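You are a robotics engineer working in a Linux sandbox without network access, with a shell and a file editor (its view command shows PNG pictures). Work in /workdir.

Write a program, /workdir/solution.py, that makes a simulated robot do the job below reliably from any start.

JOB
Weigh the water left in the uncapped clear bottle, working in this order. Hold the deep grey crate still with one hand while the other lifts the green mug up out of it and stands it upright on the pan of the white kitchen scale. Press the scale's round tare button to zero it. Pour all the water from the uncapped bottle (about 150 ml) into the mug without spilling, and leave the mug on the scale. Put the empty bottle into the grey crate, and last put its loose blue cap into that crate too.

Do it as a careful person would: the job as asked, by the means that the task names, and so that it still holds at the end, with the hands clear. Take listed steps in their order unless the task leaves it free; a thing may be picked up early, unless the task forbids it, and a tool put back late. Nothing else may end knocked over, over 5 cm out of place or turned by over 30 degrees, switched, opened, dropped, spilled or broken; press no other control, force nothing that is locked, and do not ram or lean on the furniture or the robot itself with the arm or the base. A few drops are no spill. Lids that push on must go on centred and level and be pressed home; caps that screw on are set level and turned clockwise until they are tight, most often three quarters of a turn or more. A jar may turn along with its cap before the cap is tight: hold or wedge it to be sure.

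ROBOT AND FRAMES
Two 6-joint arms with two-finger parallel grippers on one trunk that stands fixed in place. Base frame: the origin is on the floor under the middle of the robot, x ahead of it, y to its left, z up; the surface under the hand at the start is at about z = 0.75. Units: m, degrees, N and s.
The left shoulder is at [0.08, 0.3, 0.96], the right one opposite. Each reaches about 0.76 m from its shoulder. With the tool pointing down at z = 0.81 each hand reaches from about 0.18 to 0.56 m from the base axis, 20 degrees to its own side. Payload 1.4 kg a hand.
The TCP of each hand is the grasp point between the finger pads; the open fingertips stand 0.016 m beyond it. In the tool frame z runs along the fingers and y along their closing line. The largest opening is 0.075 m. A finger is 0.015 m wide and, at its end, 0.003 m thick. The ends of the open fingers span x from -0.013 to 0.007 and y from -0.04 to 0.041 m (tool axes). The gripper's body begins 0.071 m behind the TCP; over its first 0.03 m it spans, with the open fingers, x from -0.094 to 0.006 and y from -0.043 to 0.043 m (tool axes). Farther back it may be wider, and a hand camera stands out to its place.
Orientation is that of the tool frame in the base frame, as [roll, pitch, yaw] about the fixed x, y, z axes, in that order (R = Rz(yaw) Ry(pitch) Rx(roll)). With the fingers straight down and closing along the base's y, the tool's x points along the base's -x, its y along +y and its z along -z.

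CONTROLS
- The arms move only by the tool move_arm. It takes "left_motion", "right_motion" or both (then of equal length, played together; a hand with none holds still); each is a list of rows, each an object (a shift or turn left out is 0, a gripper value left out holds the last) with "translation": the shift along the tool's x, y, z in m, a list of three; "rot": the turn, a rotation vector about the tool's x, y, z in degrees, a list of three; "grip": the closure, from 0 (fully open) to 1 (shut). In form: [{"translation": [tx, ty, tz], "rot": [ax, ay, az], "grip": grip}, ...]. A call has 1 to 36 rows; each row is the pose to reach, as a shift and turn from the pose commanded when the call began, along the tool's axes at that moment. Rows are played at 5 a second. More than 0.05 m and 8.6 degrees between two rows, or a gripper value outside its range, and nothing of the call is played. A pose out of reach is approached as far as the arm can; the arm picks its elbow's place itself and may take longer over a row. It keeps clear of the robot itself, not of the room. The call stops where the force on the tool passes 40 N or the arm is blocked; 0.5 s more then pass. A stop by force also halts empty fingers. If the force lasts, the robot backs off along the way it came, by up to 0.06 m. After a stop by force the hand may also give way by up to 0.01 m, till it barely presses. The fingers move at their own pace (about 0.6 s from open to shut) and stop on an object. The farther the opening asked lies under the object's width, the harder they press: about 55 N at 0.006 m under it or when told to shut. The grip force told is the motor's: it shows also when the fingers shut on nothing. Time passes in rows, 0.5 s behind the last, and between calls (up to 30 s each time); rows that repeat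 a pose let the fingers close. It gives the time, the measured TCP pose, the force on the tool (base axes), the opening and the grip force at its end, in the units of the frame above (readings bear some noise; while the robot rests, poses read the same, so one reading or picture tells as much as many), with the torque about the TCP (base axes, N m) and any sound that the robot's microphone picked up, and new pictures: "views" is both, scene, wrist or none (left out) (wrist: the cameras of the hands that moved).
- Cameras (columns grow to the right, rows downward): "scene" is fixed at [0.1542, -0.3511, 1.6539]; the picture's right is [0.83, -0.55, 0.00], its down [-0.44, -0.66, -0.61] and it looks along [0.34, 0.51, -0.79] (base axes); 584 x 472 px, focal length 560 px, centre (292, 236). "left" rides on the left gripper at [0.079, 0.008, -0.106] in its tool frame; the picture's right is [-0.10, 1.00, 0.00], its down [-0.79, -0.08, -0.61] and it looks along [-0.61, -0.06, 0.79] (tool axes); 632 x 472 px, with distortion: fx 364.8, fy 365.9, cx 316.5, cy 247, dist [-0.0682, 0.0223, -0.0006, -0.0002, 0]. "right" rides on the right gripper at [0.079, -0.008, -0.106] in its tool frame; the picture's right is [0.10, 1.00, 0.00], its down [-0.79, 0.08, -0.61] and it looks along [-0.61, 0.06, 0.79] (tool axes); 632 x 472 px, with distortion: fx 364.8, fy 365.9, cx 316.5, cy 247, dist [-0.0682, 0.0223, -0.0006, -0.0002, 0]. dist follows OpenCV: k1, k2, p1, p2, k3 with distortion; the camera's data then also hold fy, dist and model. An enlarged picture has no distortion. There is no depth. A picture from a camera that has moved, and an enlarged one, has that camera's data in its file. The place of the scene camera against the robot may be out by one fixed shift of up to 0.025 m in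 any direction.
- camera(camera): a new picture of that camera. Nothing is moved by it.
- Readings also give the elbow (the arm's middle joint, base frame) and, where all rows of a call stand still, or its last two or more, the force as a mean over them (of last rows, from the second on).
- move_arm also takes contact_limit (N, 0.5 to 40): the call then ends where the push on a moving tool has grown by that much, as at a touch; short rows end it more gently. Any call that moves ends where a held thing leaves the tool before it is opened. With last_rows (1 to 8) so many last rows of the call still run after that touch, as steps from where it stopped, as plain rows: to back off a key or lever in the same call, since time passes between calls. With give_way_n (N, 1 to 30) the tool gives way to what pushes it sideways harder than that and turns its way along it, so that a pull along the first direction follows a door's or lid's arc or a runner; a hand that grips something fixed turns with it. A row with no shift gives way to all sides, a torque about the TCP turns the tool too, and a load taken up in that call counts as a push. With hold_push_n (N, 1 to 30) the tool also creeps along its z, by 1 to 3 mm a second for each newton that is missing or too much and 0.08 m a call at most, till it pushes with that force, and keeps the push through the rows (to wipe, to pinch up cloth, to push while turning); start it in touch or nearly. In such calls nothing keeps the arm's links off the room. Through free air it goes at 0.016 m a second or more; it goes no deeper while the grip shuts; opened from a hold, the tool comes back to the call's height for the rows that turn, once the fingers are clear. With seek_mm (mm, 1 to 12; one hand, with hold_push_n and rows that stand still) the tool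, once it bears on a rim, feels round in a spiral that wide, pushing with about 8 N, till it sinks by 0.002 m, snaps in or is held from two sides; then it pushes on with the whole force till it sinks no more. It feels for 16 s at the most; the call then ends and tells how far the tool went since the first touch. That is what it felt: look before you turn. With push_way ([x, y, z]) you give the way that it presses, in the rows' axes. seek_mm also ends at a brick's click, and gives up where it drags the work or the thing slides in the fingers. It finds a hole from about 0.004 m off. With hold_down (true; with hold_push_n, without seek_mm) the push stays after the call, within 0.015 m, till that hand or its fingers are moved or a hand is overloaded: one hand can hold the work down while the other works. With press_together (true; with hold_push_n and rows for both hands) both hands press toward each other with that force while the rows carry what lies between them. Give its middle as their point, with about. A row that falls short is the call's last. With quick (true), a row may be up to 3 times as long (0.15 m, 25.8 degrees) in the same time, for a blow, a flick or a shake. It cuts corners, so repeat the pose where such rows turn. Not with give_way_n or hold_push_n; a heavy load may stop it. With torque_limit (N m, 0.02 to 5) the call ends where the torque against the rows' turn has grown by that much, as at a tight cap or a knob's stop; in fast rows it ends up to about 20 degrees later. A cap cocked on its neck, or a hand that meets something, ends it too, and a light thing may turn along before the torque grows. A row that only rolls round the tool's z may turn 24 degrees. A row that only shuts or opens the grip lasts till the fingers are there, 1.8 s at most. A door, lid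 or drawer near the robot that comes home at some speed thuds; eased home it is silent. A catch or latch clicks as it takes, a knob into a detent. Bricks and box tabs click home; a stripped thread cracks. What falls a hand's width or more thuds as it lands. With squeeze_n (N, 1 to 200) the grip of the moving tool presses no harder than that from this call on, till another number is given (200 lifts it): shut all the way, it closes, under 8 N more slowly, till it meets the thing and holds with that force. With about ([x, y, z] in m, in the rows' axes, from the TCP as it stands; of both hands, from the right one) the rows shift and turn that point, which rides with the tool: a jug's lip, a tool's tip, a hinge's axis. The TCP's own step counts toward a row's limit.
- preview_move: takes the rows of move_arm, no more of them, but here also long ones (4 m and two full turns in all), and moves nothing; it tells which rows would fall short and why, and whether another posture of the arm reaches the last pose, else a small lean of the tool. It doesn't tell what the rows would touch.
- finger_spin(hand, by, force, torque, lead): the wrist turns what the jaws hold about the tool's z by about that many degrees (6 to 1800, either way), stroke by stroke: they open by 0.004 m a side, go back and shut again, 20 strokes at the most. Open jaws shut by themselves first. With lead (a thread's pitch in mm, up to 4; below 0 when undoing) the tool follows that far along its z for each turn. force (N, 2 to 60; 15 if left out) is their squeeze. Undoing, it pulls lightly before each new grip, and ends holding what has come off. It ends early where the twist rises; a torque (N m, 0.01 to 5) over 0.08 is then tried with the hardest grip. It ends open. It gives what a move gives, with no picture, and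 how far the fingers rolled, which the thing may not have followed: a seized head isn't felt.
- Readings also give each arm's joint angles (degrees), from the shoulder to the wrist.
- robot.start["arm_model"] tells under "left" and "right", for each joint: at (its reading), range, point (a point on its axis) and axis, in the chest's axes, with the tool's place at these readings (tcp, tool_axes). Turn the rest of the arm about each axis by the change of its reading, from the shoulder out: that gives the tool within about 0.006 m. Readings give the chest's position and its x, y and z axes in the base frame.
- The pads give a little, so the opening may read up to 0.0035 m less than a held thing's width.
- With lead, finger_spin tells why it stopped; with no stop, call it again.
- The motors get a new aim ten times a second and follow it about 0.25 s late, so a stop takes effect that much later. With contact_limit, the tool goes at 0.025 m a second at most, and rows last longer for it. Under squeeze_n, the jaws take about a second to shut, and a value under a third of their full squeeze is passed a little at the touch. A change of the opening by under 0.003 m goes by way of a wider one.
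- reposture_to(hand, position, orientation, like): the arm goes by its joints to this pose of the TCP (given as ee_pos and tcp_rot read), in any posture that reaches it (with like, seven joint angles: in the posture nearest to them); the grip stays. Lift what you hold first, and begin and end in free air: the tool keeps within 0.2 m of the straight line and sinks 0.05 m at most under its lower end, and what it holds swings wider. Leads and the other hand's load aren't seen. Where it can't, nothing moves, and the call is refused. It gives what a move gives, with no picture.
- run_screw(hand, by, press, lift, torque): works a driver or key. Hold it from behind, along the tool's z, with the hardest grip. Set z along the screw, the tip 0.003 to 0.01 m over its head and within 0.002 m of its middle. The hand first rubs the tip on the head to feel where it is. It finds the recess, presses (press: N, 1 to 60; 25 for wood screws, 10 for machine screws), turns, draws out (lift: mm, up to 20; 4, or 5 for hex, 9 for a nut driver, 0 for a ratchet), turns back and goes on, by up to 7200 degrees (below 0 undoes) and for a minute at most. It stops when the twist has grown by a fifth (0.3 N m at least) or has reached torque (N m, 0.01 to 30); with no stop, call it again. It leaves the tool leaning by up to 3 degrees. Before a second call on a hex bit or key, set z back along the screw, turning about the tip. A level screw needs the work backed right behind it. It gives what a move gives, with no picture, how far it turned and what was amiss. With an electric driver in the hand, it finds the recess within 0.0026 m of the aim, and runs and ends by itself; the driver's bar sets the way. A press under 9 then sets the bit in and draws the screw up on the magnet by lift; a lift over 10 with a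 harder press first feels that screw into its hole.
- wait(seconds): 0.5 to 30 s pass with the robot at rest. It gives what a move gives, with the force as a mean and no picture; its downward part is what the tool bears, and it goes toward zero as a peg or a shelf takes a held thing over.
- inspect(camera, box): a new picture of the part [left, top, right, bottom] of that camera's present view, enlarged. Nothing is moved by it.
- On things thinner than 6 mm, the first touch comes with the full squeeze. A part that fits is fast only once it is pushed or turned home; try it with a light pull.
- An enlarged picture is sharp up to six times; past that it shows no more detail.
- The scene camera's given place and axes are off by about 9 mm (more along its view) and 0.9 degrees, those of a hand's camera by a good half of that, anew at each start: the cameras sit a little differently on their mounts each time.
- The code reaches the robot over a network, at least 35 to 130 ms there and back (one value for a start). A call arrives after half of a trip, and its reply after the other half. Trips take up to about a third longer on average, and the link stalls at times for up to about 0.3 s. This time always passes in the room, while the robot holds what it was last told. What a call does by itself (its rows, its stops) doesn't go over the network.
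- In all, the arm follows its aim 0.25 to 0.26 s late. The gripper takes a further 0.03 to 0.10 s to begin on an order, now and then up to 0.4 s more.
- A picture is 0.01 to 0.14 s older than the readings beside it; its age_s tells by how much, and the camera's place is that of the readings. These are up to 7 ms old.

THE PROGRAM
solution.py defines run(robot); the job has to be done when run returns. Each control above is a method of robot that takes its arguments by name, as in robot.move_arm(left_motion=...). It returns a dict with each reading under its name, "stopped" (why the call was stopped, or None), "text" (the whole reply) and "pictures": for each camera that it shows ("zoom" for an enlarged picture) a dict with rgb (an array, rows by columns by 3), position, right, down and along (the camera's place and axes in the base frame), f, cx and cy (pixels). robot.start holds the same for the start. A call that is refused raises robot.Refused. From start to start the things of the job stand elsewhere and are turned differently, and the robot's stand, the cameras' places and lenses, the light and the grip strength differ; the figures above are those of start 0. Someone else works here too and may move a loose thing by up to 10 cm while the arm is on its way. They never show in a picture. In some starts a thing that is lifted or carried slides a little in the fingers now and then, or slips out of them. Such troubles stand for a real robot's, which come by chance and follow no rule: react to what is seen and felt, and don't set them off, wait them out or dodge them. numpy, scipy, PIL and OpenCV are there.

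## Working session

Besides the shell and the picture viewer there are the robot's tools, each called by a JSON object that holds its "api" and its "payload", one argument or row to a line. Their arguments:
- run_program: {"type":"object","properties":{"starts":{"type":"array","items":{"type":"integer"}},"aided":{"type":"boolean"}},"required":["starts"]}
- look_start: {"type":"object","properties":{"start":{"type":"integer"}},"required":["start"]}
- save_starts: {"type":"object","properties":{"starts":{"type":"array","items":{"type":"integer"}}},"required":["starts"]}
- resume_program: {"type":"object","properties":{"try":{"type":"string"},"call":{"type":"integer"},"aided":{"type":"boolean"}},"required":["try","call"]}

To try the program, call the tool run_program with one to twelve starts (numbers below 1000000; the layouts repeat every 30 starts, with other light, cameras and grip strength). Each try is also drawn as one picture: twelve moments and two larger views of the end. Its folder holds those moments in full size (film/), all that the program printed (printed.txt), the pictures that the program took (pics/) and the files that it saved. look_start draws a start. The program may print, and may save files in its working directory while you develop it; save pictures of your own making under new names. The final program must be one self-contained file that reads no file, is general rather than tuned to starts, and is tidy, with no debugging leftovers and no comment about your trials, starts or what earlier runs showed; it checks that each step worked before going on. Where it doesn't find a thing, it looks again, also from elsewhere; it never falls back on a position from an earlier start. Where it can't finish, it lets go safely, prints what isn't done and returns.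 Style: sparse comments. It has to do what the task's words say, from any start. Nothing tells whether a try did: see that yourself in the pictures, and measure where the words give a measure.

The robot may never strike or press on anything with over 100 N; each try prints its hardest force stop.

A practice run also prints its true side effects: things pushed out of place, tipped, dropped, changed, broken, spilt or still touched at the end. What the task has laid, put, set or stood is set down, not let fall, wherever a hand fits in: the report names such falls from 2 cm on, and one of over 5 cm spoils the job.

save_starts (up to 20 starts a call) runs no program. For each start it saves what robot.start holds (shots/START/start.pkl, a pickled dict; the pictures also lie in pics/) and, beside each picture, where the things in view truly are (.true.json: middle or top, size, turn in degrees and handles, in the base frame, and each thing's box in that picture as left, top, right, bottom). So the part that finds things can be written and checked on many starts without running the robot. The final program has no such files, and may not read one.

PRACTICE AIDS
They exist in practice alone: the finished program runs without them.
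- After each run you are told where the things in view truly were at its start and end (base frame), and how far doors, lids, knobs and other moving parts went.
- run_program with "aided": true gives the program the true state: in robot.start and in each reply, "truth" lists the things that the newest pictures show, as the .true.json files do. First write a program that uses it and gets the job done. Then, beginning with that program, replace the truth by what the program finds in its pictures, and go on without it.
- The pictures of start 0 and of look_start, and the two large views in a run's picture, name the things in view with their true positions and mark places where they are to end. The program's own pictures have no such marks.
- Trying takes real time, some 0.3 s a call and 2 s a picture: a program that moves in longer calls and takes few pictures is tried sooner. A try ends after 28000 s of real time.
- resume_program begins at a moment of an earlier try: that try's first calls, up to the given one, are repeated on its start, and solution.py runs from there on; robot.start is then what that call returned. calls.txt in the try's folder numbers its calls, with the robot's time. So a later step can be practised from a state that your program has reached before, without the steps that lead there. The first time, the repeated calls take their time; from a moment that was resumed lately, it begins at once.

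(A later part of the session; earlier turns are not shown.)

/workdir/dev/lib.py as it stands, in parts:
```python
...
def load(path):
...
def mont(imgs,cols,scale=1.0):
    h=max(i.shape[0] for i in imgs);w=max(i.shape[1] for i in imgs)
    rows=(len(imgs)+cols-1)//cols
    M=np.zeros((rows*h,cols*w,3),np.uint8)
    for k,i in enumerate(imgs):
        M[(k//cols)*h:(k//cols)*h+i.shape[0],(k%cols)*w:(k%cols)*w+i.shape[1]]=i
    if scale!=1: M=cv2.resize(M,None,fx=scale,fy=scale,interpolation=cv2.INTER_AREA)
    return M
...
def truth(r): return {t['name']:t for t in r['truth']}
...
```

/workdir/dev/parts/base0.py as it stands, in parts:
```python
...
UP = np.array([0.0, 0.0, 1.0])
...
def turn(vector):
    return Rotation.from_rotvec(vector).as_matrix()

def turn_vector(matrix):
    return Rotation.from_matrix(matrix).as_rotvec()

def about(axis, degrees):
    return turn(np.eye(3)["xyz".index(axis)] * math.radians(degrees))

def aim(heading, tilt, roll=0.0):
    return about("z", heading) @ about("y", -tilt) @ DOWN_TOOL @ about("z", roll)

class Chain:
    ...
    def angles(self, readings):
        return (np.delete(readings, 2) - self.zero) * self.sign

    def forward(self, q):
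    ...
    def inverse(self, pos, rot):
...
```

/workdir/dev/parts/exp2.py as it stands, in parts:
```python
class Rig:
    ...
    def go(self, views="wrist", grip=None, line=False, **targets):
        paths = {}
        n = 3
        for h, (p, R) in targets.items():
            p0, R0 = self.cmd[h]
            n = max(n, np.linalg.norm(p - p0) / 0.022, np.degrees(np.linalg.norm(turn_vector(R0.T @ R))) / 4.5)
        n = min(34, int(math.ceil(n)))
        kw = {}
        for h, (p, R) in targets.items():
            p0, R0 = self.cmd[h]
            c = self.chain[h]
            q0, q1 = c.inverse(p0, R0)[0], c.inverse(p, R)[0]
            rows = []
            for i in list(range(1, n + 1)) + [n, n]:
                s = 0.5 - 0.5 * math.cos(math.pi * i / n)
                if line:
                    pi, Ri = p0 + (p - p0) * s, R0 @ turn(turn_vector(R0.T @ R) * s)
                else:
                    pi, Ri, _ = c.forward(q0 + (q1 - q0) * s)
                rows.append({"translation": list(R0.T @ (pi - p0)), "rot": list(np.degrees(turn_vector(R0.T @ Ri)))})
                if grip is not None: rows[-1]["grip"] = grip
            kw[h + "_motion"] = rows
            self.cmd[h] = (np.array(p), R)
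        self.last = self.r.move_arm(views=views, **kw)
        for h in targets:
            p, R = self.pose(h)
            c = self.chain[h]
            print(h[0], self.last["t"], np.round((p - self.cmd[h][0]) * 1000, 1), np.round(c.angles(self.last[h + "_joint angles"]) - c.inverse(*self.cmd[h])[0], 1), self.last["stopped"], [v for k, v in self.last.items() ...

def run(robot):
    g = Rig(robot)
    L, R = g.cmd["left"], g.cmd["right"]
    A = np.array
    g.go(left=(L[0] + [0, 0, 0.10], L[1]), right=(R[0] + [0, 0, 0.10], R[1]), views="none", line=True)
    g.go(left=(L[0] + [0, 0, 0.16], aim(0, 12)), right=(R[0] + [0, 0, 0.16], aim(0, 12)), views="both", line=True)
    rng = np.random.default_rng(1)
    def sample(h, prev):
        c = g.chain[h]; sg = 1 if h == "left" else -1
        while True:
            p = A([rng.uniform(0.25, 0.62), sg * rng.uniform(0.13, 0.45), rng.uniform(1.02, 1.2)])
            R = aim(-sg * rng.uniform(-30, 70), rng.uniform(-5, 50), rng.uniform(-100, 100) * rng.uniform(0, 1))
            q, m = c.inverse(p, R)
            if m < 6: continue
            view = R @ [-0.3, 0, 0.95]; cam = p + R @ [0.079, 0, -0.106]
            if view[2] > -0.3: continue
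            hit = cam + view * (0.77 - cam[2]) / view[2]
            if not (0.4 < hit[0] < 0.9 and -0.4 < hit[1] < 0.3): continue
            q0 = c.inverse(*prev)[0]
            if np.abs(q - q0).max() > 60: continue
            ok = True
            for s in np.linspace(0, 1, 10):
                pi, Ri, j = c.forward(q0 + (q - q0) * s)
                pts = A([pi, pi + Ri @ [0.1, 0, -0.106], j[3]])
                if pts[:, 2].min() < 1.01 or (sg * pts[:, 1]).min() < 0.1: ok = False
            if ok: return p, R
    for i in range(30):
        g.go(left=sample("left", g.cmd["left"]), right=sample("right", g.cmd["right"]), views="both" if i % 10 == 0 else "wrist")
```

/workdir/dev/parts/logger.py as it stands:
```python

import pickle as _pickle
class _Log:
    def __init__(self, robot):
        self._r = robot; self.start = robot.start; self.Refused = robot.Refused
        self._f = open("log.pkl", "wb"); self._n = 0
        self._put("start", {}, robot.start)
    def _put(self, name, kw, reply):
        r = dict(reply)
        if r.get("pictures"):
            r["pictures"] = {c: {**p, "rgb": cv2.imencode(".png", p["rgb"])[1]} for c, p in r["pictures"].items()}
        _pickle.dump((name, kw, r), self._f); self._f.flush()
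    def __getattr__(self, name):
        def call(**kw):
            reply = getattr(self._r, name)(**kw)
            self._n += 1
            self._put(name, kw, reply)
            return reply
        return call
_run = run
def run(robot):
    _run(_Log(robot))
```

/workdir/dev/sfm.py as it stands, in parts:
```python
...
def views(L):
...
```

```bash
cd /workdir; cat > dev/fitmodel.py <<'E'
from dev.sfm import *
from scipy.optimize import least_squares
exec(open('dev/parts/base0.py').read())
def data(run):
    L=load(run);V=views(L);Rs,Cs,X,good=pickle.load(open(run+'/sfm.pkl','rb'))
    s=L[0][2];ch={h:Chain(s['arm_model'][h],np.array(s['chest position'])) for h in('left','right')}
    D=[]
    for v,R,C in zip(V,Rs,Cs):
        h=v['c'];r=v['r'];q=ch[h].angles(r[h+'_joint angles']);qp=ch[h].angles(L[v['i']-1][2][h+'_joint angles'])
        p=np.array(r[h+'_ee_pos']);Rt=Rotation.from_euler('xyz',r[h+'_tcp_rot'],degrees=True).as_matrix()
        D.append(dict(h=h,q=q,dq=q-qp,p=p,Rt=Rt,R=R,C=C,mR=Rt.T@Rof(v['p']),mp=Rt.T@(v['p']['position']-p),i=v['i']))
    return D,ch,X,truth(s)
if __name__=='__main__':
  for run in sys.argv[1:]:
    D,ch,X,T=data(run)
    pickle.dump((D,{h:c.__dict__ for h,c in ch.items()},X,T),open(run+'/D.pkl','wb'))
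    for h in('left','right'):
        print(run,h)
        for d in [d for d in D if d['h']==h][:8]:
            Rt=d['R']@d['mR'].T;p=d['C']-Rt@d['mp']
            print(np.round(d['q']),np.round((p-d['p'])*1000,1),np.round(np.degrees(turn_vector(d['Rt'].T@Rt)),1),np.round(ch[h].inverse(p,Rt)[0]-d['q'],1), np.round((ch[h].forward(d['q'])[0]-d['p'])*1000,1))
E
python3 dev/fitmodel.py runs/003_start0 runs/003_start3 runs/003_start4
```

```text
runs/003_start0 left
[  0.  16. -19.  82.  -0.   0.] [ -0.2   6.2 -10.6] [-1.9  0.8  1.6] [-0.1  0.1  2.3 -1.8  2.   1.5] [-0.6 -0.4 -0.2]
[  7.  11.  -7.  71. -19.  23.] [  0.4   2.6 -11.9] [-1.7  1.6  1.5] [-0.8  0.4  1.8 -1.6  2.4  0.9] [-0.3 -0.2 -0.1]
[ 15.  -6.  -8.  66. -18.  42.] [ 1.2  3.6 -6.9] [-1.2  2.1  1.1] [-1.   0.2  1.1 -0.7  2.8  0.6] [-0.2  0.3 -0.1]
[-10.  -9.  12.  61. -17.  31.] [ 3.1  0.4 -7.3] [-1.7  1.5  1.2] [-1.4  0.6  1.  -1.4  2.8 -0. ] [0.  0.4 0.4]
[  6.  22. -26.  76. -18.  31.] [  1.    1.5 -11.9] [-1.5  1.8  1.4] [-0.9  0.   2.4 -1.8  2.5  0.8] [ 0.  -0.4 -0.1]
[ -6.  28. -37.  68. -39.  51.] [ 2.4 -2.6 -9.2] [-1.2  2.1  0.9] [-1.2 -0.5  2.4 -2.3  3.1 -0.1] [-0.1 -0.4  0.1]
[-23.   2.   6.  40.  -0.  -0.] [ 4.5  2.7 -5.4] [-2.   0.7  1.1] [-0.4  1.3 -0.5 -0.   2.2  0.9] [-0.3 -0.1  0.2]
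[ -9. -13.  20.  43.  -3. -41.] [ 1.3  6.6 -8.1] [-1.8 -0.7  1.4] [ 0.1  0.4  0.8 -0.6  1.8  1.5] [-0.1  0.3 -0.6]
runs/003_start0 right
[ -0.  16. -18.  82.   0.  -0.] [-1.8 -0.2  3.2] [-0.  -0.4 -0.6] [ 0.  -0.7  0.1  0.2 -0.  -0.6] [ 0.2  0.3 -0.3]
[ 18. -10.  14.  68.  -7. -28.] [-0.8  3.4  5.8] [-0.1 -0.4 -0.6] [ 0.7  0.  -1.3  1.1  0.1  0. ] [-0.2  0.1  0.1]
[-29. -31.  40.  36.  22. -60.] [-2.8 -0.4 11.2] [ 0.  -0.3 -1.3] [-0.7 -0.5 -2.1  2.5  0.7 -1.7] [-0.2  0.2 -0.4]
[  7.  -8.  -7.  81.   5. -55.] [0.2 3.6 7.3] [ 0.2 -0.2 -0.8] [ 0.9  0.6 -2.4  1.4 -0.4  0. ] [ 0.1  0.3 -0.2]
[ -3.   1. -13.  71.   7. -33.] [-0.9  2.4  6.8] [-0.1 -0.3 -1.1] [ 0.4  0.3 -1.9  1.4  0.  -0.8] [-0.5  0.2 -0.2]
[ -0.  -2.   6.  44.   9. -22.] [-3.2  0.   5.6] [-0.2 -0.2 -0.9] [ 0.  -0.6 -0.7  1.2  0.2 -0.9] [-0.2 -0.  -0.2]
[-10.  -6. -10.  81.  11.  -8.] [-2.1 -0.6  5.4] [-0.  -0.4 -1.2] [-0.  -0.2 -1.1  0.9  0.1 -1.1] [ 0.2 -0.2  0.3]
[ -3. -16.   5.  76.  12. -12.] [-2.1 -2.1  5.8] [ 0.1 -0.4 -0.8] [-0.5 -0.2 -1.3  1.2  0.3 -1.2] [-0.2 -0.2 -0.3]
runs/003_start3 left
[  0.  16. -19.  82.   0.   0.] [ 5.7  0.1 -0.7] [-0.5  1.3 -3. ] [ 0.2  2.9 -3.7  2.2  0.4 -2.8] [-0.2 -0.1 -0.2]
[  7.  11.  -7.  71. -19.  23.] [ 3.9  3.  -1.4] [-0.1  1.6 -3.5] [ 0.4  2.7 -3.2  2.2  0.6 -2.6] [ 0.2  0.3 -0.1]
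[ 15.  -6.  -8.  67. -18.  43.] [ 5.1  4.6 -0.8] [ 0.5  1.2 -3.7] [ 0.8  3.  -3.5  2.  -0.1 -2.6] [-0.1 -0.1 -0.4]
[-10.  -9.  11.  62. -17.  31.] [1.6 3.9 0.7] [ 0.3  1.  -3.9] [ 1.2  1.6 -1.9  1.7 -0.2 -2.5] [ 0.1 -0.1  0.1]
[  6.  21. -24.  75. -18.  31.] [ 5.1  2.2 -3.2] [ 0.2  1.5 -3.5] [ 0.3  3.2 -4.   2.2  0.5 -2.8] [-0.4 -0.3  0. ]
[ -6.  29. -38.  69. -39.  51.] [ 4.7  3.  -5.8] [ 0.6  0.9 -4.5] [ 0.5  3.7 -5.1  3.1  0.2 -3. ] [-0.2 -0.2 -0. ]
[-22.   3.   6.  40.  -0.   0.] [-0.3 -0.7 -2.7] [ 0.2  1.3 -3.9] [ 0.5  1.1 -1.2  1.4 -0.6 -3.5] [ 0.1  0.3 -0.2]
[ -9. -13.  20.  43.  -3. -41.] [ 1.9 -0.3  0.1] [-0.9  1.4 -3.7] [ 0.6  1.4 -1.6  1.9 -0.7 -3.1] [ 0.2 -0.   0. ]
runs/003_start3 right
[ -0.  15. -18.  82.   0.  -0.] [ 5.6 -3.6 -2.6] [-0.  -3.1  2.5] [-1.  -2.   3.2 -4.4  0.2  1.6] [-0.5  0.3 -0.1]
[ 18.  -9.  14.  68.  -6. -28.] [-0.7  5.9  1. ] [ 0.7 -3.   2.9] [ 0.5 -2.3  1.8 -2.4  0.6  3.1] [ 0.4 -0.3  0.1]
[-29. -31.  40.  36.  22. -60.] [-6.  -8.4 13. ] [ 2.8 -1.1  0.2] [-3.  -2.1 -0.3  0.2  1.9 -0.8] [-0.2 -0.4  0.3]
[  7.  -9.  -6.  81.   5. -55.] [1.4 1.6 6. ] [ 2.3 -2.1  2.2] [-0.1 -1.6  0.8 -2.2  0.3  2.4] [-0.2 -0.1  0.4]
[ -3.   2. -14.  71.   7. -33.] [ 3.8 -2.3  6. ] [ 1.7 -2.6  1.6] [-0.6 -1.4  1.3 -2.8  0.4  1.5] [-0.3 -0.4  0.6]
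[  0.  -2.   6.  44.   9. -22.] [ 1.7 -3.5  7.6] [ 1.4 -2.7  1.7] [-0.8 -1.8  1.4 -2.7  0.2  1.5] [-0.3 -0.1 -0.4]
[-10.  -6. -10.  81.  10.  -8.] [ 5.8 -4.7  7.5] [ 0.8 -3.2  1.4] [-1.  -0.9 -0.2 -2.   0.1  1.1] [ 0.3  0.  -0.2]
[ -3. -16.   5.  76.  12. -12.] [ 4.3 -1.9  8.1] [ 1.  -3.2  1.7] [-0.7 -1.3 -0.1 -1.8 -0.1  1.8] [-0.1  0.1  0.4]
runs/003_start4 left
[ -0.  17. -20.  83.   0.  -0.] [-4.4 -6.3  6.3] [0.9 1.9 0.5] [-0.7  1.5 -3.5  3.9 -0.8 -0.1] [-0.2  0.   0. ]
[  7.  11.  -7.  71. -19.  23.] [-2.5 -6.3  3.9] [ 1.8  0.9 -0.3] [-0.4  1.  -2.   2.5 -1.3 -0.1] [-0.1 -0.2 -0.2]
[ 14.  -6.  -9.  66. -18.  42.] [ -8.5  -7.7 -10.8] [ 2.3  0.1 -1. ] [-0.1 -1.5  3.3 -0.1 -1.5 -0.5] [0.2 0.  0.2]
[-10.  -9.  11.  61. -17.  31.] [-1.5  4.2 -5.3] [ 0.7  1.3 -0.1] [ 0.8  0.7  0.1  1.  -0.4  1.2] [ 0.3 -0.1 -0.2]
[  6.  21. -25.  76. -18.  31.] [-4.7 -4.7  5.5] [ 1.9  0.7 -0.3] [-0.   1.1 -3.1  3.6 -1.3  0.2] [-0.2 -0.2 -0.5]
[ -6.  28. -37.  68. -39.  51.] [-1.7  7.6  1.5] [ 0.9  0.5 -0.9] [ 1.1  1.6 -3.4  4.  -0.8  1.2] [ 0.6 -0.3 -0.2]
[-23.   2.   6.  40.  -0.  -0.] [ 0.9  7.3 -7.1] [-0.9  2.2  1.3] [ 0.6  1.2 -0.7  1.7  0.5  1.8] [ 0.4 -0.4  0.1]
[ -9. -13.  20.  43.  -3. -41.] [-1.1 -4.7 -8.4] [-1.5  1.4  0.8] [-1.3  1.5 -0.4  0.9  0.9 -0.2] [ 0.2  0.2 -0.1]
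runs/003_start4 right
[  0.  16. -19.  82.  -0.   0.] [6.1 1.2 8.3] [-0.6 -1.1  0.8] [-0.2  0.8 -3.   1.1  0.7  0.6] [ 0.6 -0.3  0.1]
[ 19.  -9.  14.  68.  -7. -28.] [ 4.8 -3.4 -0.3] [ 1.  -0.3  0.6] [-0.7 -0.   0.3 -1.1 -0.5 -0.2] [0.6 0.3 0.1]
[-30. -31.  40.  36.  22. -61.] [ 8.4  6.4 -6.8] [-0.7 -2.7  2.1] [ 0.3  0.8  1.7 -3.3  2.5  2.6] [ 0.3 -0.  -0. ]
[  7.  -8.  -8.  81.   5. -55.] [-3.4 -1.5 -0.5] [ 0.6 -0.6  0.5] [-0.4 -1.4  1.6 -0.9  0.3  0.3] [-0.1 -0.2  0.5]
[ -3.   2. -14.  71.   8. -33.] [-1.8  2.3  3.5] [-0.4 -1.3  0.6] [-0.2 -0.9  0.3 -0.2  1.1  0.5] [ 0.5  0.  -0.4]
[  0.  -2.   6.  44.   9. -22.] [ 2.9 -0.   3.9] [-0.3 -1.   0.6] [-0.4  0.1 -0.5 -0.3  0.9  0.4] [ 0.4 -0.3  0.2]
[-10.  -6. -10.  81.  11.  -8.] [0.3 3.1 1.6] [-1.3 -1.3  0.7] [-0.4 -1.   1.1 -1.1  1.6  0.6] [ 0.3 -0.1  0.5]
[ -3. -16.   5.  76.  12. -12.] [ 1.2  0.2 -1.3] [-0.6 -1.3  0.7] [-0.7 -0.9  1.3 -1.5  1.1  0.4] [ 0.3 -0.1 -0.3]
```

```bash
cd /workdir; cat > dev/fitmodel2.py <<'E'
from dev.sfm import *
from scipy.optimize import least_squares
exec(open('dev/parts/base0.py').read())
def torque(c,q):
    p,R,(s,e,h,w)=c.forward(q)
    ms=[(1.2,(s+e)/2,1),(1.0,(e+h)/2,2),(0.45,(h+w)/2,3),(0.4,w,4),(0.7,w+R[:,2]*0.07,5)]
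    r1=about('z',q[0]);r4=r1@about('y',q[1]+q[2]+q[3])
    ax=[UP,r1[:,1],r1[:,1],r1[:,1],r4[:,2],R[:,2]];pt=[c.base,s,e,h,w,w]
    return np.array([sum(np.cross(x-pt[j],-9.81*m*UP)@ax[j] for m,x,k in ms if k>=j) for j in range(6)])
for run in sys.argv[1:]:
    D,cd,X,T=pickle.load(open(run+'/D.pkl','rb'));ch={}
    for h in cd: ch[h]=Chain.__new__(Chain);ch[h].__dict__=cd[h]
    for d in D: d['tau']=torque(ch[d['h']],d['q'])
    for use in ('off','off+grav','off+grav+back'):
        def res(x):
            G=turn(x[:3]);out=[]
            for d in D:
                y=x[7:].reshape(2,-1)[int(d['h']=='right')]
                dq=y[:6]+('grav' in use)*y[12:18]*d['tau']+('back' in use)*y[18:24]*np.tanh(d['dq']/2)
                p,R,_=ch[d['h']].forward(d['q']+dq)
                Rc=R@d['mR']@turn(y[6:9]);C=p+R@(d['mp']+y[9:12])
                out.append(np.r_[turn_vector((G@d['R']).T@Rc)*573/2,(C-((1+x[6])*G@(d['C']-[.4,0,1])+[.4,0,1]+x[3:6]))*1000])
            y=x[7:].reshape(2,-1)
            return np.r_[np.ravel(out),y[:,:6].ravel()/3,y[:,6:9].ravel()/0.01,y[:,9:12].ravel()/0.004,y[:,12:].ravel()/1]
        s=least_squares(res,np.zeros(7+48),loss='soft_l1',x_scale='jac',max_nfev=25);r=s.fun[:6*len(D)].reshape(-1,6)
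        print(run,use,'rot rms deg',np.round(r[:,:3].std(0)*.2,2),'pos',np.round(r[:,3:].std(0),2),'gauge',np.round(np.degrees(s.x[:3]),2),np.round(s.x[3:7]*1000,1))
        for y in s.x[7:].reshape(2,-1): print('   off',np.round(y[:6],1),'mount',np.round(np.degrees(y[6:9]),1),np.round(y[9:12]*1000,1),'g',np.round(y[13:17],2),'b',np.round(y[18:],2))
E
python3 dev/fitmodel2.py runs/003_start0 runs/003_start3 runs/003_start4
```

```text
runs/003_start0 off rot rms deg [0.12 0.13 0.1 ] pos [0.6  0.81 0.48] gauge [ 0.63 -0.58  0.01] [9.5 2.7 1.6 3.6]
   off [-0.2  0.5 -0.4 -0.2  2.6  1.5] mount [0.3 0.  0. ] [-5.6  2.   5.3] g [-0.  0. -0. -0.] b [0. 0. 0. 0. 0. 0.]
   off [ 0.7  0.3 -0.2 -1.2  0.2 -0.1] mount [0.1 0.1 0.3] [-1.2 -3.9 -2.6] g [0. 0. 0. 0.] b [0. 0. 0. 0. 0. 0.]
runs/003_start0 off+grav rot rms deg [0.07 0.13 0.09] pos [0.43 0.79 0.39] gauge [ 0.62 -0.39 -0.03] [ 9.   2.3 -0.5  4.4]
   off [-0.2  0.3 -0.4 -0.4  2.5  1.6] mount [ 0.3  0.  -0. ] [-5.5  2.   5.9] g [0.03 0.04 0.21 0.56] b [-0.  0. -0.  0.  0.  0.]
   off [ 0.7 -0.  -0.4 -1.4  0.2 -0.1] mount [0.1 0.1 0.3] [-0.9 -4.3 -1.9] g [0.05 0.09 0.26 0.74] b [0. 0. 0. 0. 0. 0.]
runs/003_start0 off+grav+back rot rms deg [0.06 0.06 0.05] pos [0.38 0.4  0.43] gauge [ 0.6  -0.26 -0.05] [ 9.7  2.2 -1.3  4.6]
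   off [-0.2  0.5 -0.4 -0.4  2.5  1.6] mount [0.3 0.1 0. ] [-5.6  2.2  5.9] g [0.04 0.03 0.19 0.79] b [-0.14 -0.03 -0.01 -0.01 -0.06 -0.02]
   off [ 0.7  0.2 -0.3 -1.4  0.2 -0.2] mount [0.  0.1 0.3] [-0.9 -4.3 -2.2] g [0.06 0.06 0.2  1.01] b [-0.17 -0.02  0.03  0.02 -0.07 -0.02]
runs/003_start3 off rot rms deg [0.12 0.12 0.1 ] pos [0.51 0.78 0.54] gauge [ 0.37 -1.6   2.19] [  8.1  11.3   3.9 -14.9]
   off [ 1.2  0.2  0.  -0.7  0.6 -3.9] mount [0.2 0.5 0.2] [-0.5  0.1 -4.5] g [-0.  0. -0.  0.] b [ 0. -0.  0. -0. -0.  0.]
   off [ 1.3  0.5 -0.2 -4.6  0.5  1.6] mount [-0.3  0.   0. ] [-3.3  2.1  3.5] g [0. 0. 0. 0.] b [0. 0. 0. 0. 0. 0.]
runs/003_start3 off+grav rot rms deg [0.08 0.12 0.09] pos [0.59 0.74 0.48] gauge [ 0.36 -1.47  2.16] [  7.8  11.    1.9 -14.3]
   off [ 1.2  0.   0.4 -1.   0.5 -3.9] mount [0.2 0.4 0.2] [-0.3  0.1 -4. ] g [ 0.03 -0.01  0.24  0.43] b [ 0.  0.  0. -0.  0. -0.]
   off [ 1.2  0.1 -0.1 -4.8  0.5  1.6] mount [-0.4  0.1  0. ] [-3.   2.   4.2] g [0.04 0.03 0.25 0.57] b [0. 0. 0. 0. 0. 0.]
runs/003_start3 off+grav+back rot rms deg [0.07 0.07 0.06] pos [0.53 0.42 0.47] gauge [ 0.38 -1.36  2.14] [  8.   11.1   1.7 -14.8]
   off [ 1.2  0.2  0.2 -0.9  0.5 -3.9] mount [0.2 0.5 0.2] [-0.6  0.2 -4.1] g [0.02 0.   0.2  0.68] b [-0.13 -0.   -0.02 -0.02 -0.05 -0.02]
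   off [ 1.2  0.3 -0.  -4.8  0.5  1.6] mount [-0.4  0.1  0. ] [-3.3  2.1  3.9] g [0.03 0.02 0.23 0.88] b [-0.15 -0.01 -0.05 -0.04 -0.04 -0.01]
runs/003_start4 off rot rms deg [0.15 0.12 0.11] pos [0.57 0.71 0.56] gauge [0.31 4.41 0.82] [-25.9   9.7  -2.4   1.2]
   off [ 1.4  0.6 -0.7  6.6 -0.7  0.8] mount [-0.2  0.1  0.2] [ 5.7 -2.1 -5.7] g [ 0.  0. -0.  0.] b [ 0.  0. -0.  0.  0.  0.]
   off [ 1.   0.4 -0.3  3.3  0.5  1.1] mount [-0.2  0.3  0.2] [-0.6  1.9 -4.4] g [0. 0. 0. 0.] b [0. 0. 0. 0. 0. 0.]
runs/003_start4 off+grav rot rms deg [0.1  0.12 0.1 ] pos [0.56 0.71 0.51] gauge [0.33 4.64 0.82] [-26.2   9.7  -4.6   2. ]
   off [ 1.4  0.6 -0.9  6.5 -0.8  0.9] mount [-0.3  0.1  0.2] [ 5.9 -2.1 -4.8] g [0.02 0.05 0.34 1.3 ] b [-0. -0. -0.  0.  0.  0.]
   off [ 1.   0.2 -0.6  3.1  0.5  1. ] mount [-0.2  0.3  0.2] [-0.2  1.7 -3.6] g [0.04 0.1  0.29 0.06] b [0. 0. 0. 0. 0. 0.]
runs/003_start4 off+grav+back rot rms deg [0.08 0.07 0.08] pos [0.53 0.33 0.48] gauge [0.32 4.77 0.8 ] [-25.9   9.7  -5.1   1.8]
   off [ 1.4  0.7 -0.7  6.5 -0.8  0.9] mount [-0.3  0.1  0.2] [ 5.7 -1.8 -5.1] g [0.03 0.03 0.3  1.42] b [-0.16 -0.04 -0.02 -0.03 -0.08 -0.02]
   off [ 0.9  0.4 -0.5  3.1  0.5  1.1] mount [-0.2  0.3  0.2] [-0.2  1.9 -3.9] g [0.04 0.07 0.23 0.18] b [-0.13 -0.04 -0.01 -0.03 -0.06 -0.05]
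```

```bash
cd /workdir; python3 - <<'E'
from dev.sfm import *
for i in range(0,20,2):
    s=pickle.load(open(f'shots/{i}/start.pkl','rb'));o=[]
    for h in('left','right'):
        p=s['pictures'][h];Rt=Ro.from_euler('xyz',s[h+'_tcp_rot'],degrees=True).as_matrix()
        o+=[np.round(Rt.T@(p['position']-s[h+'_ee_pos']),3),np.round(Rt.T@p['along'],2),p['f'],p['cx'],p['cy'],p['dist'][0]]
    print(i,*o)
E
cat > dev/calib_test.py <<'E'
from dev.sfm import *
from scipy.optimize import least_squares
exec(open('dev/parts/base0.py').read())
def prep(run):
    L=load(run);V=views(L);s=L[0][2];ch={h:Chain(s['arm_model'][h],np.array(s['chest position'])) for h in('left','right')}
    sift=cv2.SIFT_create(1200,contrastThreshold=0.02)
    for v in V:
        k,d=sift.detectAndCompute(cv2.cvtColor(v['p']['rgb'],cv2.COLOR_RGB2GRAY),v['mask'])
        v['d']=np.sqrt(d/d.sum(1,keepdims=True));uv=np.array([q.pt for q in k])-0.25
        v['ray']=np.c_[cv2.undistortPoints(uv[:,None],*Kd(v['p']))[:,0],np.ones(len(uv))]
        h=v['c'];r=v['r'];v['q']=ch[h].angles(r[h+'_joint angles']);p=np.array(r[h+'_ee_pos']);Rt=Rotation.from_euler('xyz',r[h+'_tcp_rot'],degrees=True).as_matrix()
        v['mR']=Rt.T@Rof(v['p']);v['mp']=Rt.T@(v['p']['position']-p);v['way']=np.tanh((v['q']-ch[h].angles(L[v['i']-1][2][h+'_joint angles']))/2)
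    return V,ch,truth(s)
SIG=np.r_[1.0,.5,.5,4,2.5,2.5,[.3]*3,[.004]*3]
def cam(v,ch,y):
    p,R,_=ch[v['c']].forward(v['q']+y[:6]-v['way']*[.15,.02,.02,.02,.06,.02]);return p+R@(v['mp']+y[9:12]),R@v['mR']@turn(np.radians(y[6:9]))
def calib(V,ch,plane=True):
    A=[];B=[];RA=[];RB=[]
    for a in range(len(V)):
        for b in range(a):
            S=V[a]['d']@V[b]['d'].T;j=S.argmax(1);s1=S.max(1);mut=S.argmax(0)[j]==np.arange(len(j))
            s2=np.partition(S,-2,1)[:,-2];ok=mut&((1-s1)<0.6*(1-s2))
            n=ok.sum();A+=[a]*n;B+=[b]*n;RA.append(V[a]['ray'][ok]);RB.append(V[b]['ray'][j[ok]])
    A,B,RA,RB=np.array(A),np.array(B),np.vstack(RA),np.vstack(RB)
    RA/=np.linalg.norm(RA,axis=1)[:,None];RB/=np.linalg.norm(RB,axis=1)[:,None]
    def geo(x,sel):
        cs=[cam(v,ch,x[:24].reshape(2,12)[int(v['c']=='right')]*SIG) for v in V];C=np.array([c[0] for c in cs]);R=np.array([c[1] for c in cs])
        a,b=A[sel],B[sel];ra=np.einsum('nij,nj->ni',R[a],RA[sel]);rb=np.einsum('nij,nj->ni',R[b],RB[sel]);t=C[b]-C[a]
        na,nb=np.cross(t,ra),np.cross(t,rb);e=365*(na*rb).sum(1)/np.sqrt((na*na).sum(1)+(nb*nb).sum(1))
        c=np.cross(ra,rb);s=(nb*c).sum(1)/(c*c).sum(1);X=C[a]+ra*s[:,None]
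        z=0.75+x[24]*0.01;P=C[a]+ra*((z-C[a,2])/ra[:,2])[:,None]-C[b];P/=np.linalg.norm(P,axis=1)[:,None]
        f=365*(np.cross(P,rb)*nb).sum(1)/np.linalg.norm(nb,axis=1)
        return e,s,X,f
    x=np.zeros(25);al=np.ones(len(A),bool)
    for gate,soft in ((50,8),(15,3),(4,1),(2,.5),(2,.5)):
        e,s,X,f=geo(x,al);sel=(abs(e)<gate)&(s>0.12)&(s<2)
        def res(x):
            e,s,X,f=geo(x,sel);e=np.sign(e)*np.sqrt(np.log1p((e/soft)**2))
            return np.r_[e*0.7,x]
        x=least_squares(res,x,max_nfev=12).x
    e,s,X,f=geo(x,sel)
    hist,ed=np.histogram(X[:,2],np.arange(.72,.78,.002))
    return x[:24].reshape(2,12)*SIG,sel.sum(),len(sel),np.median(abs(e)),ed[hist.argmax()]+.001
if __name__=='__main__':
  for run in sys.argv[1:]:
    V,ch,T=prep(run);rng=np.random.default_rng(0)
    for n in (30,8,8,8,6,6):
        ids=rng.choice(np.arange(3,33),n,replace=False);t=time.time()
        y,a,b,c,z=calib([v for v in V if v['i'] in ids],ch)
        print(n,a,b,round(c,2),round(z,3),round(time.time()-t,1),*[np.round(k*([1]*9+[1000]*3),1) for k in y])
E
python3 dev/calib_test.py runs/003_start0 runs/003_start3 runs/003_start4
```

```text
0 [ 0.081  0.008 -0.106] [-0.61 -0.06  0.79] 364.8 316.5 247.0 -0.0682 [ 0.078 -0.008 -0.106] [-0.61  0.06  0.79] 364.8 316.5 247.0 -0.0682
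2 [ 0.078  0.008 -0.106] [-0.61 -0.06  0.79] 364.8 316.5 247.0 -0.0682 [ 0.081 -0.009 -0.106] [-0.61  0.06  0.79] 364.8 316.5 247.0 -0.0682
4 [ 0.079  0.009 -0.106] [-0.61 -0.06  0.79] 364.8 316.5 247.0 -0.0682 [ 0.079 -0.009 -0.106] [-0.61  0.06  0.79] 364.8 316.5 247.0 -0.0682
6 [ 0.079  0.008 -0.106] [-0.61 -0.06  0.79] 364.8 316.5 247.0 -0.0682 [ 0.081 -0.008 -0.106] [-0.61  0.06  0.79] 364.8 316.5 247.0 -0.0682
8 [ 0.081  0.008 -0.106] [-0.61 -0.06  0.79] 364.8 316.5 247.0 -0.0682 [ 0.078 -0.007 -0.106] [-0.61  0.06  0.79] 364.8 316.5 247.0 -0.0682
10 [ 0.079  0.009 -0.106] [-0.61 -0.06  0.79] 364.8 316.5 247.0 -0.0682 [ 0.08  -0.009 -0.107] [-0.61  0.06  0.79] 364.8 316.5 247.0 -0.0682
12 [ 0.079  0.009 -0.106] [-0.61 -0.06  0.79] 364.8 316.5 247.0 -0.0682 [ 0.08  -0.009 -0.106] [-0.61  0.06  0.79] 364.8 316.5 247.0 -0.0682
14 [ 0.081  0.009 -0.106] [-0.61 -0.06  0.79] 364.8 316.5 247.0 -0.0682 [ 0.078 -0.008 -0.106] [-0.61  0.06  0.79] 364.8 316.5 247.0 -0.0682
16 [ 0.081  0.009 -0.106] [-0.61 -0.06  0.79] 364.8 316.5 247.0 -0.0682 [ 0.078 -0.008 -0.106] [-0.61  0.06  0.79] 364.8 316.5 247.0 -0.0682
18 [ 0.079  0.007 -0.106] [-0.61 -0.06  0.79] 364.8 316.5 247.0 -0.0682 [ 0.08  -0.007 -0.106] [-0.61  0.06  0.79] 364.8 316.5 247.0 -0.0682
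30 61581 102622 0.39 0.747 41.0 [-0.4  1.3 -0.7 -0.4  2.6  1.4  0.3 -0.   0.1 -5.5  2.5  3.2] [ 0.7  1.2 -0.4 -1.6  0.4 -0.2 -0.   0.1  0.2  0.5 -5.2 -6.2]
8 4436 7072 0.26 0.745 3.5 [-0.5  0.7  0.2 -0.9  2.5  1.5  0.3  0.1  0.  -5.2  1.7  3.2] [ 0.8  0.7  0.5 -2.   0.6  0.1  0.1 -0.1  0.   0.2 -4.4 -6.8]
8 3474 6488 0.27 0.749 3.6 [-0.4  1.6 -1.6 -0.   2.6  1.7  0.1  0.  -0.  -4.5  1.6  6.2] [ 0.4  0.9 -0.8 -1.1  0.4 -0.4  0.   0.1  0.2  0.7 -4.9 -3.7]
8 3044 5711 0.32 0.745 3.1 [-0.2  0.6 -0.8 -0.   2.5  1.9  0.2  0.   0.  -5.7  2.4  8.1] [-0.2  0.8  0.3 -2.   0.3 -0.5 -0.3  0.1  0.1  3.7 -4.  -7.2]
6 2151 3775 0.27 0.747 2.6 [-0.3  1.4  0.3 -1.4  2.5  1.3  0.3  0.2  0.2 -4.8  1.5  3.8] [ 1.3  0.1  0.6 -1.5  0.7  0.4  0.2  0.   0.1 -1.9 -5.1 -3.3]
6 1493 2898 0.21 0.737 2.0 [-0.4  1.3 -0.3 -0.7  2.7  1.5  0.2  0.1  0.1 -5.2  1.2  3.4] [ 0.4  1.   0.3 -2.3  0.5 -0.2  0.   0.2  0.2  2.4 -4.4 -3.2]
30 62209 100058 0.39 0.743 45.3 [ 1.2  1.3 -0.3 -1.1  0.4 -3.7  0.2  0.7 -0.1  0.5 -0.3 -7.3] [ 1.5  1.5 -0.5 -5.2  0.6  1.4 -0.4 -0.1  0.1 -2.   3.1  0.4]
8 4253 6620 0.26 0.749 3.8 [ 0.8  1.1 -1.  -0.4  0.4 -4.   0.2  0.3  0.2 -0.9  1.3 -6.4] [ 1.2  1.3 -0.4 -5.3  0.7  1.7 -0.2 -0.1  0.  -2.   1.6 -0.9]
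8 3576 6164 0.36 0.743 3.6 [ 1.2  1.9 -2.3  0.2  0.5 -3.9  0.2  0.4  0.2  0.2  0.4 -3.3] [ 1.1  1.2  0.3 -5.8  0.5  1.6 -0.5 -0.   0.  -1.1  0.6 -0.9]
8 3117 5627 0.31 0.735 3.2 [ 1.4  1.   0.5 -1.6  0.6 -4.   0.2  0.4  0.3 -0.7 -0.3 -8.6] [ 1.2  1.6 -1.2 -4.5  0.5  1.6 -0.4  0.   0.   0.2  2.7  4.5]
6 1954 3359 0.34 0.733 2.6 [ 1.4  1.3 -0.1 -1.4  0.3 -4.1  0.2  0.6  0.3 -0.4  0.2 -6.3] [ 0.9  1.9 -0.8 -5.3  0.5  1.1 -0.3 -0.  -0.1 -2.   4.7 -1.2]
6 1412 2598 0.31 0.737 2.2 [ 1.2  0.8 -0.4 -0.4  0.5 -4.1  0.1  0.5  0.3 -1.6  0.4 -4.2] [ 1.4  1.3  0.5 -6.1  0.5  1.7 -0.5  0.1  0.  -2.6  0.4  1.3]
30 55416 97442 0.38 0.747 42.4 [  1.    1.1  -0.2   5.8  -0.6   1.1  -0.2   0.2   0.1   5.5  -2.7 -10. ] [ 0.7  1.4 -0.3  3.   0.8  1.  -0.4  0.2  0.2  2.8  2.6 -8.4]
8 3753 6351 0.27 0.747 4.0 [  0.4   0.5   0.4   5.5  -0.7   1.   -0.2   0.1   0.1   4.9  -3.3 -12.1] [ 1.4  0.9  0.5  2.7  1.1  1.4 -0.4 -0.  -0.1  2.9  1.7 -9.8]
8 3341 6291 0.3 0.747 3.9 [ 0.8  1.5 -1.3  6.4 -0.5  1.1 -0.2  0.1  0.1  5.6 -2.7 -8.9] [ -0.1   1.3  -0.7   3.4   0.7   0.8  -0.6   0.3   0.2   5.    2.8 -10.4]
8 2832 5641 0.35 0.745 3.8 [  0.8   0.9   0.5   5.3  -0.6   1.1  -0.3   0.1   0.2   5.8  -3.2 -14.4] [-0.1  0.8  0.4  2.7  0.7  0.6 -0.7  0.3  0.2  4.   1.7 -5.8]
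6 2028 3687 0.28 0.737 2.4 [  0.9   1.3   0.5   4.9  -0.6   1.   -0.2   0.3   0.3   6.5  -4.3 -10.9] [ 0.7  0.5  0.4  3.   0.8  1.1 -0.2  0.2  0.1  0.8  1.1 -8. ]
6 1221 2552 0.28 0.749 2.3 [ 1.3  0.7 -0.   5.9 -0.6  1.1 -0.2  0.1  0.2  4.4 -2.5 -7.6] [ 0.7  1.3 -0.3  2.7  0.6  0.9 -0.4  0.4  0.3  1.8  1.  -9.6]
```

```bash
cd /workdir; python3 - <<'E'
s=open('dev/parts/exp2.py').read()
s=s[:s.index('def run(robot)')].replace('            print(h[0]','            if self.last["stopped"] or any("reach" in k for k in self.last): print(h[0]')
open('dev/parts/rig0.py','w').write(s)
E
cat > dev/parts/exp3.py <<'E'

def zoom(robot, cam, pic, point, size):
    d = np.array(point) - pic["position"]
    z = d @ pic["along"]
    u, v = pic["cx"] + pic["f"] * (d @ pic["right"]) / z, pic["cy"] + pic["f"] * (d @ pic["down"]) / z
    w = pic["f"] * size / z / 2
    H, W = pic["rgb"].shape[:2]
    h = w * H / W
    u, v = min(max(u, w), W - w), min(max(v, h), H - h)
    return robot.inspect(camera=cam, box=[int(u - w), int(v - h), int(u + w), int(v + h)])

def run(robot):
    g = Rig(robot)
    L, R = g.cmd["left"], g.cmd["right"]
    A = np.array
    T = {t["name"]: t for t in robot.start["truth"]}
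    sc = robot.start["pictures"]["scene"]
    g.go(left=(L[0] + [0, 0, 0.10], L[1]), right=(R[0] + [0, 0, 0.10], R[1]), views="none", line=True)
    g.go(left=(L[0] + [0, 0, 0.16], aim(0, 12)), right=(R[0] + [0, 0, 0.16], aim(0, 12)), views="both", line=True)
    robot.inspect(camera="right", box=[160, 150, 280, 240])
    robot.inspect(camera="right", box=[370, 170, 490, 260])
    zoom(robot, "scene", sc, T["water bottle"]["centre"], 0.3)
    zoom(robot, "scene", sc, T["mug"]["centre"], 0.2)
    zoom(robot, "scene", sc, T["kitchen scale"]["centre"], 0.3)
    zoom(robot, "scene", sc, A(T["mug"]["centre"]) + [-0.13, -0.1, 0.09], 0.2)
    for grip, pose in ((0, aim(0, 25)), (1, aim(0, 25)), (0, aim(0, 25, 90)), (0, aim(0, 25, -90))):
        g.go(right=(A([0.42, -0.05, 1.03]), pose), grip=grip, views="both")
        zoom(robot, "scene", sc, A([0.42, -0.05, 1.03]) - pose[:, 2] * 0.1, 0.4)
    g.go(right=(A([0.42, -0.2, 1.03]), aim(0, 12)), grip=1, views="wrist")
    robot.inspect(camera="right", box=[260, 150, 380, 240])
E
cat dev/parts/base0.py dev/parts/rig0.py dev/parts/exp3.py dev/parts/logger.py > solution.py
```

```text
(no output)
```

{"api": "run_program", "payload": {
  "starts": [13],
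  "aided": true
}}

```text
start 13: the program ran to its end; ended at 28 s after 18 calls; force stops 0; side effects: none; picture: runs/004_start13/film.png
truly, at the start (base frame, m): spare crate middle [0.51, 0.28, 0.835], turned 0.0 degrees; mug middle [0.462, 0.25, 0.809], turned 180.0 degrees; kitchen scale pan top [0.498, -0.01, 0.768], turned -90.0 degrees; kitchen scale tare button middle [0.394, -0.065, 0.769], slid to -0.0 (shut 0.0, open 0.002); water bottle middle [0.481, -0.166, 0.856], turned 66.0 degrees; spare crate top [0.51, 0.28, 0.762], turned 0.0 degrees; lid middle [0.61, -0.13, 0.756], turned -90.0 degrees; kitchen scale middle [0.48, -0.01, 0.759], turned -90.0 degrees
truly, at the end (base frame, m): spare crate middle [0.51, 0.28, 0.835], turned 0.0 degrees; mug middle [0.462, 0.25, 0.809], turned 180.0 degrees; kitchen scale pan top [0.498, -0.01, 0.768], turned -90.0 degrees; kitchen scale tare button middle [0.394, -0.065, 0.769], slid to -0.0 (shut 0.0, open 0.002); water bottle middle [0.481, -0.166, 0.856], turned 66.0 degrees; spare crate top [0.51, 0.28, 0.762], turned 0.0 degrees; lid middle [0.61, -0.13, 0.756], turned -90.0 degrees; kitchen scale middle [0.48, -0.01, 0.759], turned -90.0 degrees
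truly, parts that move: kitchen scale tare button slides from 0 (shut) to 2 (open) mm: -0 at the start, -0 to -0 on the way, -0 at the end
r 14.9 [ 0.9  0.8 -3.1] [-0.3  1.3 -1.3  0.3  0.1 -5.4] None ['row 19 (row 19: joint 6 at its end (1 is at the shoulder); short by 0.001 m and 4.0 degrees)']
```

```bash
cd /workdir; python3 - <<'E'
from dev.lib import *
L=load('runs/004_start13')
ims=[lab(r['pictures']['zoom']['rgb'],i) for i,(n,k,r) in enumerate(L) if n=='inspect']
cv2.imwrite('dev/a.png',mont(ims[:6],3));cv2.imwrite('dev/b.png',mont(ims[6:],3))
E
```

```text
(no output)
```

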